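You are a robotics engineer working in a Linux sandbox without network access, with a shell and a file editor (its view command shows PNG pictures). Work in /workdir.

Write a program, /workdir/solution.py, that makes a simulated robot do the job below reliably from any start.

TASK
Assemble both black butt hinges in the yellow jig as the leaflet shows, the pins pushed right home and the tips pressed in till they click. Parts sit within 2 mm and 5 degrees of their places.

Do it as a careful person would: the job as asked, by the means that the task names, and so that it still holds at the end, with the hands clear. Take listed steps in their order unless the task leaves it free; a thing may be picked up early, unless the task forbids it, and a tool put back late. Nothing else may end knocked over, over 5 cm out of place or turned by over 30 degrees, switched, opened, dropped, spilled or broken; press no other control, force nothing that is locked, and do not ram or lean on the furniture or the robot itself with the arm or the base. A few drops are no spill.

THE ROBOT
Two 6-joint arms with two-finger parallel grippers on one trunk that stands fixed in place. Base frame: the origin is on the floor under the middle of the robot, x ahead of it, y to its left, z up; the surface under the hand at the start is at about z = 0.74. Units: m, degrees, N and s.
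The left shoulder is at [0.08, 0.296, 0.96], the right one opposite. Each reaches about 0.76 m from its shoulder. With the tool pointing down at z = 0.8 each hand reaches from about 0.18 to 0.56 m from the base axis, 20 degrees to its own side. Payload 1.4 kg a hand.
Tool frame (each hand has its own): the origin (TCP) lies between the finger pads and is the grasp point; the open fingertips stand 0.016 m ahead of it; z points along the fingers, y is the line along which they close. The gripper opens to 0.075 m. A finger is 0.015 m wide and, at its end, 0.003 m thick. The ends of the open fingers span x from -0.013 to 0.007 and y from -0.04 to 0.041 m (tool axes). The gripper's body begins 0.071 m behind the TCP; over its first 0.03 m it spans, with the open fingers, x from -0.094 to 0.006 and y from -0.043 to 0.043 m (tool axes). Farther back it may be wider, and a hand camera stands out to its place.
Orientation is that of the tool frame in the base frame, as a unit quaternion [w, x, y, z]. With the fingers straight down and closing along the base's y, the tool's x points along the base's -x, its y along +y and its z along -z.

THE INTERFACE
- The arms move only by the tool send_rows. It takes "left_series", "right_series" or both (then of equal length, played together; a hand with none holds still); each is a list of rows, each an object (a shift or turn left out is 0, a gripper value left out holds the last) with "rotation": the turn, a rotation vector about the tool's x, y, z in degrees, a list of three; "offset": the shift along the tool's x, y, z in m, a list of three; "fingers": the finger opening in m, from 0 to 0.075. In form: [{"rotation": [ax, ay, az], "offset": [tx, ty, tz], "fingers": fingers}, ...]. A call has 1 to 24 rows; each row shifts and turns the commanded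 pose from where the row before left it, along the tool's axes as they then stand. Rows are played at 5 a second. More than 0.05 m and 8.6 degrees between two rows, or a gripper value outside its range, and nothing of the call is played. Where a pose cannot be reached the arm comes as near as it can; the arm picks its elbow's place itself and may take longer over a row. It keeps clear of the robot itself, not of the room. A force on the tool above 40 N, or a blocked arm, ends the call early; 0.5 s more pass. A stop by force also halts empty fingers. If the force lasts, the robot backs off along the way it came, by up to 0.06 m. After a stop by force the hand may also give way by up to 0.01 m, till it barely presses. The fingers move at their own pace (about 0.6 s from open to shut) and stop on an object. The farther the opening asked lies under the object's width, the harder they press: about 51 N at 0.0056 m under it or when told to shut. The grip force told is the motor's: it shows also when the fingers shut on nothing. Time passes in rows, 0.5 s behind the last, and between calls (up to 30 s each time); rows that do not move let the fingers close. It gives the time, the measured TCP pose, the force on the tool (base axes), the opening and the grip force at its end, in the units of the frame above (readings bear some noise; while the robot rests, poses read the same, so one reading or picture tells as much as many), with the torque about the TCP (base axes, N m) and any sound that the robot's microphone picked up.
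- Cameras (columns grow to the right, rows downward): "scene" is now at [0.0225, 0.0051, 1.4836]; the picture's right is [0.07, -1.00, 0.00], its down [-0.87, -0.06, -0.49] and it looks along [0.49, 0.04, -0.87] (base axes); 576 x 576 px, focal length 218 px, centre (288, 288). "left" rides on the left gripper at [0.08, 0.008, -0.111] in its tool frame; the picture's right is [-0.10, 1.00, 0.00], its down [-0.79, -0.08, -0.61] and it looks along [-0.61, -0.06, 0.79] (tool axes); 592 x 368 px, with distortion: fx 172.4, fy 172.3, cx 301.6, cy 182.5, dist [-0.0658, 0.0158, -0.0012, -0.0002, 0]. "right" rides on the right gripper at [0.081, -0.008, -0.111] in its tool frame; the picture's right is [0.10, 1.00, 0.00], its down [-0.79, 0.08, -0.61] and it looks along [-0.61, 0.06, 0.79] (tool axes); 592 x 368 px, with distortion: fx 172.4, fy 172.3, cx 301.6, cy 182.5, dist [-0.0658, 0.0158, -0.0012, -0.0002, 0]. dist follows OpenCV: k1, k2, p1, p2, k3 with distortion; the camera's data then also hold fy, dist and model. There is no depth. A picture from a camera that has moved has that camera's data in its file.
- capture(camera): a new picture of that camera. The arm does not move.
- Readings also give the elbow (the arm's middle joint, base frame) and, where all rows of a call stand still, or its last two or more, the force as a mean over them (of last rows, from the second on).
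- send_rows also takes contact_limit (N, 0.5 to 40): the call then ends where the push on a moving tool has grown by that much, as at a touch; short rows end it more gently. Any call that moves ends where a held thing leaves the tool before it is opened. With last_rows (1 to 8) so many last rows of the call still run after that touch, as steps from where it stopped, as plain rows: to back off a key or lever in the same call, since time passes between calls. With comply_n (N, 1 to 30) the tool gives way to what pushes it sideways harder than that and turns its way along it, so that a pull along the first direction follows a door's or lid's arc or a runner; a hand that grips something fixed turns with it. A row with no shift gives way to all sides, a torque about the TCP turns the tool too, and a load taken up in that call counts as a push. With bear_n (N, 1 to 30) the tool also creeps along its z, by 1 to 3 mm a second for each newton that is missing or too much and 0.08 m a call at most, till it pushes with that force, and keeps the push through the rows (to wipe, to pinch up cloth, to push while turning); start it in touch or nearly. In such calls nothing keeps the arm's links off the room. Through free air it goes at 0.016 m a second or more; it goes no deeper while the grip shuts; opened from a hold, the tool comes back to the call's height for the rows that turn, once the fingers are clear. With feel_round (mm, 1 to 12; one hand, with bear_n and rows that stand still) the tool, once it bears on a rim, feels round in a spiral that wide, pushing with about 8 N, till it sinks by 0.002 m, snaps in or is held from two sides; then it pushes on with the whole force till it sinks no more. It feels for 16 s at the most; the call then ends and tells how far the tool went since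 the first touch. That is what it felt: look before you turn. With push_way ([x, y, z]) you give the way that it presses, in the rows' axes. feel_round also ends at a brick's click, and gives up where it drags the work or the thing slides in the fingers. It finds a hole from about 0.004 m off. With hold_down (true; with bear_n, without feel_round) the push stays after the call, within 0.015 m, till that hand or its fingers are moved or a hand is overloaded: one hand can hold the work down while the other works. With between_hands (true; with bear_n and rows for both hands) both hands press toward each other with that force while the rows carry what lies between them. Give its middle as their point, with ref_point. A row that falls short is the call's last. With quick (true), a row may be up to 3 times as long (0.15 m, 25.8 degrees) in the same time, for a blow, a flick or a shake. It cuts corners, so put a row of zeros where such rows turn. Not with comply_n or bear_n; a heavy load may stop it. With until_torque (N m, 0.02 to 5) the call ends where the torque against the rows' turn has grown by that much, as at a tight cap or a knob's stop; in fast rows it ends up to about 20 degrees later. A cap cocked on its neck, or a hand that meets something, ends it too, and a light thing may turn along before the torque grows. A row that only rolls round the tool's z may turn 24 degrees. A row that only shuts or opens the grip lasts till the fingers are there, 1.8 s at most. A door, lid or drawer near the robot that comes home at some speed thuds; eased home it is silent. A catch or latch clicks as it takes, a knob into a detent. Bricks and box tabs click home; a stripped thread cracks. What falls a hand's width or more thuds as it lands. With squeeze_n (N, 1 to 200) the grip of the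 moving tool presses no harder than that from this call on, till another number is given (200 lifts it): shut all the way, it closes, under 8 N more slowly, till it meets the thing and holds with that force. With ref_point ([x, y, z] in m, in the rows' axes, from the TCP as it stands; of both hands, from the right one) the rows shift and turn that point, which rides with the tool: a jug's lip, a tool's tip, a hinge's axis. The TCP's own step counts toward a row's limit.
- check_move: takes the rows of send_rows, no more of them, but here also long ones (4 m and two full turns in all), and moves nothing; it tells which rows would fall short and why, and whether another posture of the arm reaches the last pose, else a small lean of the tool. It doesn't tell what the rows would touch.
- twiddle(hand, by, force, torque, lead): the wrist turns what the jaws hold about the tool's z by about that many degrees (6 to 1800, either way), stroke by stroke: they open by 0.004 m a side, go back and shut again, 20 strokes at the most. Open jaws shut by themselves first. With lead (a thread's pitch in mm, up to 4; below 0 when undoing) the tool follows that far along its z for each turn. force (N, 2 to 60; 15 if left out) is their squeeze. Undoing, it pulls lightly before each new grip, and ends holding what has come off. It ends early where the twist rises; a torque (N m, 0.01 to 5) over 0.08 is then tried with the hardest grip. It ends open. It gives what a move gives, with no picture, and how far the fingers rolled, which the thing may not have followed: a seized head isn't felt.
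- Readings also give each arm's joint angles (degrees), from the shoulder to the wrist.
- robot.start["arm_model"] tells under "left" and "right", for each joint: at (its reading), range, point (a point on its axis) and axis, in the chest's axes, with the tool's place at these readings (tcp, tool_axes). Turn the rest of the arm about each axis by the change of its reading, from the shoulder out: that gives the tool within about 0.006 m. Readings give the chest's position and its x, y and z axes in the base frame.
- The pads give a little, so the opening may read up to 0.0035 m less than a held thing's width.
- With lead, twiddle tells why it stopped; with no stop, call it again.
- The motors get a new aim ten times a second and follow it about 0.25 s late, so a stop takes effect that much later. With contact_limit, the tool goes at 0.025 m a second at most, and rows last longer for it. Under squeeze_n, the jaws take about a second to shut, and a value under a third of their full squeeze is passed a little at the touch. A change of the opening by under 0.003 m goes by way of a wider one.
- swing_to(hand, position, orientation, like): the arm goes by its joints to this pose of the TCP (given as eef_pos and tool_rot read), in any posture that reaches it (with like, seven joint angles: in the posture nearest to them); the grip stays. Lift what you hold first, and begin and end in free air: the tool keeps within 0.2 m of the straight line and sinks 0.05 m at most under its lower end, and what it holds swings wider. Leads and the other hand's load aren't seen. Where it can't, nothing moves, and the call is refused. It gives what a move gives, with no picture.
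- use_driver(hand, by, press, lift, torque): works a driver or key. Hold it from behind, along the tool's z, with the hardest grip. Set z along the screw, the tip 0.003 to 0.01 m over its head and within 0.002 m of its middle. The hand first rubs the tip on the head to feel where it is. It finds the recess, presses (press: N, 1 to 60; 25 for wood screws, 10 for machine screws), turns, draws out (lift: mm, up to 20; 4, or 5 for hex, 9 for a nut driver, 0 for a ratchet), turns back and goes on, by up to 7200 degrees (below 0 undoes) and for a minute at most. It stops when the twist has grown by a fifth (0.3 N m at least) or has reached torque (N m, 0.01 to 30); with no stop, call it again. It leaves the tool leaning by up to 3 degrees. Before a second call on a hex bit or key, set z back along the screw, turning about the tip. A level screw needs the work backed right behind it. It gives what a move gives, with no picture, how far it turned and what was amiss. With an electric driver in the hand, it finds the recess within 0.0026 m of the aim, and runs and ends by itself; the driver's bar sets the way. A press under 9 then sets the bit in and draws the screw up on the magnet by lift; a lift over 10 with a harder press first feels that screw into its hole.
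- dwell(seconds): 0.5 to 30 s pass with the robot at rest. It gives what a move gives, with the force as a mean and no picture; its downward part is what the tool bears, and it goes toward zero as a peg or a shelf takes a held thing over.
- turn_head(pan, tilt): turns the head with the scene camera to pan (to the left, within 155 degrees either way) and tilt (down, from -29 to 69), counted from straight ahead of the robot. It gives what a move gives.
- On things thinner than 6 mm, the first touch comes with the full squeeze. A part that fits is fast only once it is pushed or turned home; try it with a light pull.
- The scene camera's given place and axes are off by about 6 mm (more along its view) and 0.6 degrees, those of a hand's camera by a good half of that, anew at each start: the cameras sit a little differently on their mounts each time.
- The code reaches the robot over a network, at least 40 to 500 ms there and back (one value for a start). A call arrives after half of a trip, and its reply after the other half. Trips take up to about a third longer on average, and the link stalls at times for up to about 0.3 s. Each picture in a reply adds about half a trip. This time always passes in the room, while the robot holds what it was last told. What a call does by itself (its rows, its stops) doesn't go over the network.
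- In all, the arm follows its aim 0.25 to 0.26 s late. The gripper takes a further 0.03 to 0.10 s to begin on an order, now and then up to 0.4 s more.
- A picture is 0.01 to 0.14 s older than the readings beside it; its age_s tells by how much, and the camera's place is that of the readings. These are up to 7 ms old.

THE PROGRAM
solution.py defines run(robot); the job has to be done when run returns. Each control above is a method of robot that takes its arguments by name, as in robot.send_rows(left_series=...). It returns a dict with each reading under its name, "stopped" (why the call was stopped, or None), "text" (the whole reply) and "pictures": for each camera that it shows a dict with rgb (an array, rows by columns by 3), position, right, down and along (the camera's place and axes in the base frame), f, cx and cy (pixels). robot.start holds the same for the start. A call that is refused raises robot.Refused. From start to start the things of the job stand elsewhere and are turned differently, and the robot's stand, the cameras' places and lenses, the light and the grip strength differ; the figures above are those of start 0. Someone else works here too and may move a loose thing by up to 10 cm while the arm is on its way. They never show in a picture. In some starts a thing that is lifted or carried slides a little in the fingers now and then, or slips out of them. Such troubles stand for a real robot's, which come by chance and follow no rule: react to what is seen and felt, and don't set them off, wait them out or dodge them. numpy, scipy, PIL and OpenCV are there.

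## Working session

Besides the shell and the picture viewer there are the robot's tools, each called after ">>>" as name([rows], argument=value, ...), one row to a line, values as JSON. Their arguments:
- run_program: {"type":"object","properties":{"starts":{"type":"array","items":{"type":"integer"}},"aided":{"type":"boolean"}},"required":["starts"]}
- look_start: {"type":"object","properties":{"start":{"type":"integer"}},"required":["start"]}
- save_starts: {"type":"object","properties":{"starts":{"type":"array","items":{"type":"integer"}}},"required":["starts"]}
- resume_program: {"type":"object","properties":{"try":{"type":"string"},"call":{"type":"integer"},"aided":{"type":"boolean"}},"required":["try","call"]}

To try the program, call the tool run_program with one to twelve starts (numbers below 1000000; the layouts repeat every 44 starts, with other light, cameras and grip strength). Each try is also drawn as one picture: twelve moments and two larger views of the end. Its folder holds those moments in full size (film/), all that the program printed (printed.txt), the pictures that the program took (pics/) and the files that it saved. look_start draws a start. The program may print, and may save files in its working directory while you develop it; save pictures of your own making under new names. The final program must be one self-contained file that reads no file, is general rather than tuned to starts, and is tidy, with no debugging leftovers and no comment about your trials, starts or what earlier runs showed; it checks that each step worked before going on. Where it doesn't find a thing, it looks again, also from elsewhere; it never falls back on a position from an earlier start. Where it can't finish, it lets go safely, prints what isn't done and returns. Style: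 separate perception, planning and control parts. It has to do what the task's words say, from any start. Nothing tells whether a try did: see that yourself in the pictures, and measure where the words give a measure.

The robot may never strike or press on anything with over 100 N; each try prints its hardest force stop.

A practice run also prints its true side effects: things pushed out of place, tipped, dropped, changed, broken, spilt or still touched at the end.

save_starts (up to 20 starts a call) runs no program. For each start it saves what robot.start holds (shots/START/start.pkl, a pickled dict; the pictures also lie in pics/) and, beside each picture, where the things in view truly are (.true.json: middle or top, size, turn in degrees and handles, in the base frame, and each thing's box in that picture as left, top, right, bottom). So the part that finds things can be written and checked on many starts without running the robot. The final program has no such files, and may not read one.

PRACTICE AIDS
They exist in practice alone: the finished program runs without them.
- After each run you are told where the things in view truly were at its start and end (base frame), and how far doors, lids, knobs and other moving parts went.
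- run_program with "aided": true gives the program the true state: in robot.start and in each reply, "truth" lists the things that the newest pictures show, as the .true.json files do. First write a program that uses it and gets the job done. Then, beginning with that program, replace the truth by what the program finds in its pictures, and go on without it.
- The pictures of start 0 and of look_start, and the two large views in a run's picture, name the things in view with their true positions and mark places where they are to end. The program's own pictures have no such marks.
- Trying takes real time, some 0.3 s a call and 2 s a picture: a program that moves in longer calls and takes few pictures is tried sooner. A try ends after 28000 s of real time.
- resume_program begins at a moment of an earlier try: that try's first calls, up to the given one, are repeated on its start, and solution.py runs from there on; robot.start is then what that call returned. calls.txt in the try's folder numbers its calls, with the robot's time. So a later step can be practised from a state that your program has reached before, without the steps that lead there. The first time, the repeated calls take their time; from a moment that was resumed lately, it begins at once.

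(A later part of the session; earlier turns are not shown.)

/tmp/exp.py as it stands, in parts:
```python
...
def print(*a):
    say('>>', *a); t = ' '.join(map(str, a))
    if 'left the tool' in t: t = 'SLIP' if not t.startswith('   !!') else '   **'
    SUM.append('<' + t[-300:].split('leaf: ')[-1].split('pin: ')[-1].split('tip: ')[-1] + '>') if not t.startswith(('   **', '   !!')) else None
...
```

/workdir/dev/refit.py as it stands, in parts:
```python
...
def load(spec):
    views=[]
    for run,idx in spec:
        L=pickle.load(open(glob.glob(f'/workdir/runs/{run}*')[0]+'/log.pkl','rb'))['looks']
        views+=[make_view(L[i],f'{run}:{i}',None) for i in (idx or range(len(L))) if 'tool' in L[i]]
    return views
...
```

```bash
cd /workdir && ls runs/047_start2112; cat dev/harness.py | head -70; grep -ciE 'snap|click' runs/047_start*/printed.txt
```

```text
calls.txt
film
film.png
log.pkl
notes.txt
pics
printed.txt
solution.py


# ---------------------------------------------------------------- dev harness
import pickle, time, traceback
LOOKS, CALLS, NOTES, SUM = [], [], [], []
U = np.array([1000] * 3 + [1 / DEG] * 3)
np.set_printoptions(suppress=True, linewidth=200)
def heading(a):
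    return np.arctan2(a[1, 0], a[0, 0])
def say(*a):
    print(*a)
def fmt(v, n=1):
    return '[' + ' '.join(f'{x:.{n}f}' for x in np.ravel(v)) + ']'
class Spy:
    def __init__(s, robot):
        s.r = robot; s.start = robot.start; s.Refused = robot.Refused; s.n = 0; s.shot = None; s.t = 0; s.truth = None
    def __getattr__(s, name):
        def f(**k):
            r = getattr(s.r, name)(**k); s.n += 1; s.t = r.get('t', s.t)
            if name == 'capture': s.shot = r['pictures'][k['camera']]; s.truth = r.get('truth')
            CALLS.append((s.n, name, k, {a: b for a, b in r.items() if a != 'pictures'}))
            if r.get('stopped'): print(f'   !! call {s.n} stopped: {r["stopped"]}')
            for key in r:
                if 'sound' in key or 'heard' in key: print(f'   ** call {s.n} {key}: {r[key]}')
            return r
        return f
def truth_of(bench, robot, b):
    """true middle minus believed middle, both from the jig"""
    things = [t for t in robot.truth or [] if b.name in t['name']]
    if not things: return ''
    jig = bench.fixtures[JIG].pose; true_jig = np.r_[np.round((jig[:2, 3] - (0.45, 0.03)) / 0.05) * 0.05 + (0.45, 0.03), TABLE_Z]
    own = np.array({LEAF3: (19.6, 0, 0), LEAF2: (-14.6, 0, 0), PIN: (0, 38, 0), TIP: (0, 5, 0)}[b.name]) * MM
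    mine = apply(inverse(jig) @ b.pose, own) + true_jig
    t = min(things, key=lambda t: np.linalg.norm(t['centre'] - mine))
    return f" TRUE{fmt((t['centre'] - true_jig) * 1000, 0)} err{fmt((mine - t['centre']) * 1000)} tilt{t['tilt']} z{t['foot_top_z']}"
_look = Bench.look
def look(self, arm, spot, unknowns=(), **k):
    unknowns = list(unknowns); tool0 = arm.tool; hold0 = arm.hold; t0 = time.process_time()
    cov = arm.error.predict(arm.angles, arm.travel)[1]
    before = [u.body.pose for u in unknowns]
    scene0 = [(b.name, b.pose) for b in self.scene()]
    rec = dict(arm=arm.name, tool0=tool0, cov=cov, mount=arm.mount, gap=arm.gap, reading=arm.reading, command=arm.command, angles=arm.angles, travel=arm.travel,
               scene0=scene0, held=arm.held and (arm.held.name, hold0), unknowns=[(u.body.name, u.mean, u.root, u.pivot) for u in unknowns],
               where=[f.name for f in traceback.extract_stack(limit=3)[:2] if f.name != 'sight'][-1], nloose=len(self.loose), force=arm.force, spot=spot, firm=k.get('firm', False))
    LOOKS.append(rec)
    try:
        view = _look(self, arm, spot, unknowns, **k)
    finally:
        rec['shot'] = arm.robot.shot; rec['call'] = arm.robot.n
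    rec['tool'] = view.carrier.body.pose; rec['scene'] = [(b.name, b.pose) for b in view.scene[:-1]]
    rec['fitted'] = [(b.name, b.pose) for b in view.outlines]; rec['post'] = view.covariance
    s = f'L{len(LOOKS)-1} c{arm.robot.n} {rec["where"]} {arm.name[0]} surprise{fmt(twist_between(tool0, rec["tool"]) * U)} sup ' + ' '.join(f'{view.support(b):.2f}/{o.weight.sum():.0f}' for b, o in view.outlines.items())
    for u, p in zip(unknowns, before): s += f' moved{fmt(twist_between(p, u.body.pose) * U)}'
    if arm.held:
        d = twist_between(rec['tool'] @ hold0, arm.held.pose) * U; s += f' slid{fmt(d)}'
        if np.linalg.norm(d[:3]) > 2 or np.abs(d[3:]).max() > 3: SUM.append(f'slid{np.linalg.norm(d[:3]):.0f}mm{np.linalg.norm(d[3:]):.0f}d@L{len(LOOKS)-1}')
    jig = self.fixtures[JIG].pose
    for b in [u.body for u in unknowns] + ([arm.held] if arm.held else []):
        own = inverse(jig) @ b.pose
        if np.abs(own[:2, 3]).max() < 0.17:
            nest = NESTS[np.argmin(np.abs(NESTS[:, 0] - own[0, 3]))]
            s += f' injig{fmt(twist_between(pose(nest), own) * U)}'
    rec['truth'] = arm.robot.truth
    for b in ([arm.held] if arm.held else []) + [u.body for u in unknowns]:
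        s += truth_of(self, arm.robot, b)
    rec['line'] = s; say(s + f' {time.process_time() - t0:.1f}s')
    return view
Bench.look = look
def state_of(bench, hands):
    arms = [hands.left, hands.right]
runs/047_start2112/printed.txt:1
runs/047_start2113/printed.txt:1
runs/047_start2114/printed.txt:1
runs/047_start2115/printed.txt:1
runs/047_start2116/printed.txt:1
runs/047_start2117/printed.txt:1
runs/047_start2118/printed.txt:1
runs/047_start2119/printed.txt:1
runs/047_start2120/printed.txt:1
runs/047_start2121/printed.txt:1
runs/047_start2122/printed.txt:1
runs/047_start2123/printed.txt:1
```

```bash
cd /workdir && python3 - <<'E'
import pickle,glob,sys
for d in sorted(glob.glob('runs/047_start*')):
    log=pickle.load(open(d+'/log.pkl','rb'))
    calls=log.get('calls') or log.get('CALLS')
    print(d[-4:],[(c[0],str(c[3]['heard'])[:30]) for c in calls if c[3].get('heard')])
E
md5sum solution.py dev/final_c.py
```

```text
2112 [(229, 'snap'), (451, 'snap')]
2113 [(260, 'snap'), (517, 'snap')]
2114 [(233, 'snap'), (513, 'snap')]
2115 [(211, 'snap'), (424, 'snap')]
2116 [(228, 'snap'), (432, 'snap')]
2117 [(250, 'snap'), (465, 'snap')]
2118 [(290, 'snap'), (705, 'snap')]
2119 [(298, 'snap'), (543, 'snap')]
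2120 [(247, 'snap'), (491, 'snap')]
2121 [(321, 'snap'), (570, 'snap')]
2122 [(237, 'snap'), (478, 'snap')]
2123 [(248, 'snap'), (444, 'snap')]
7826898659480999cf38a9eee72792c3  solution.py
7826898659480999cf38a9eee72792c3  dev/final_c.py
```

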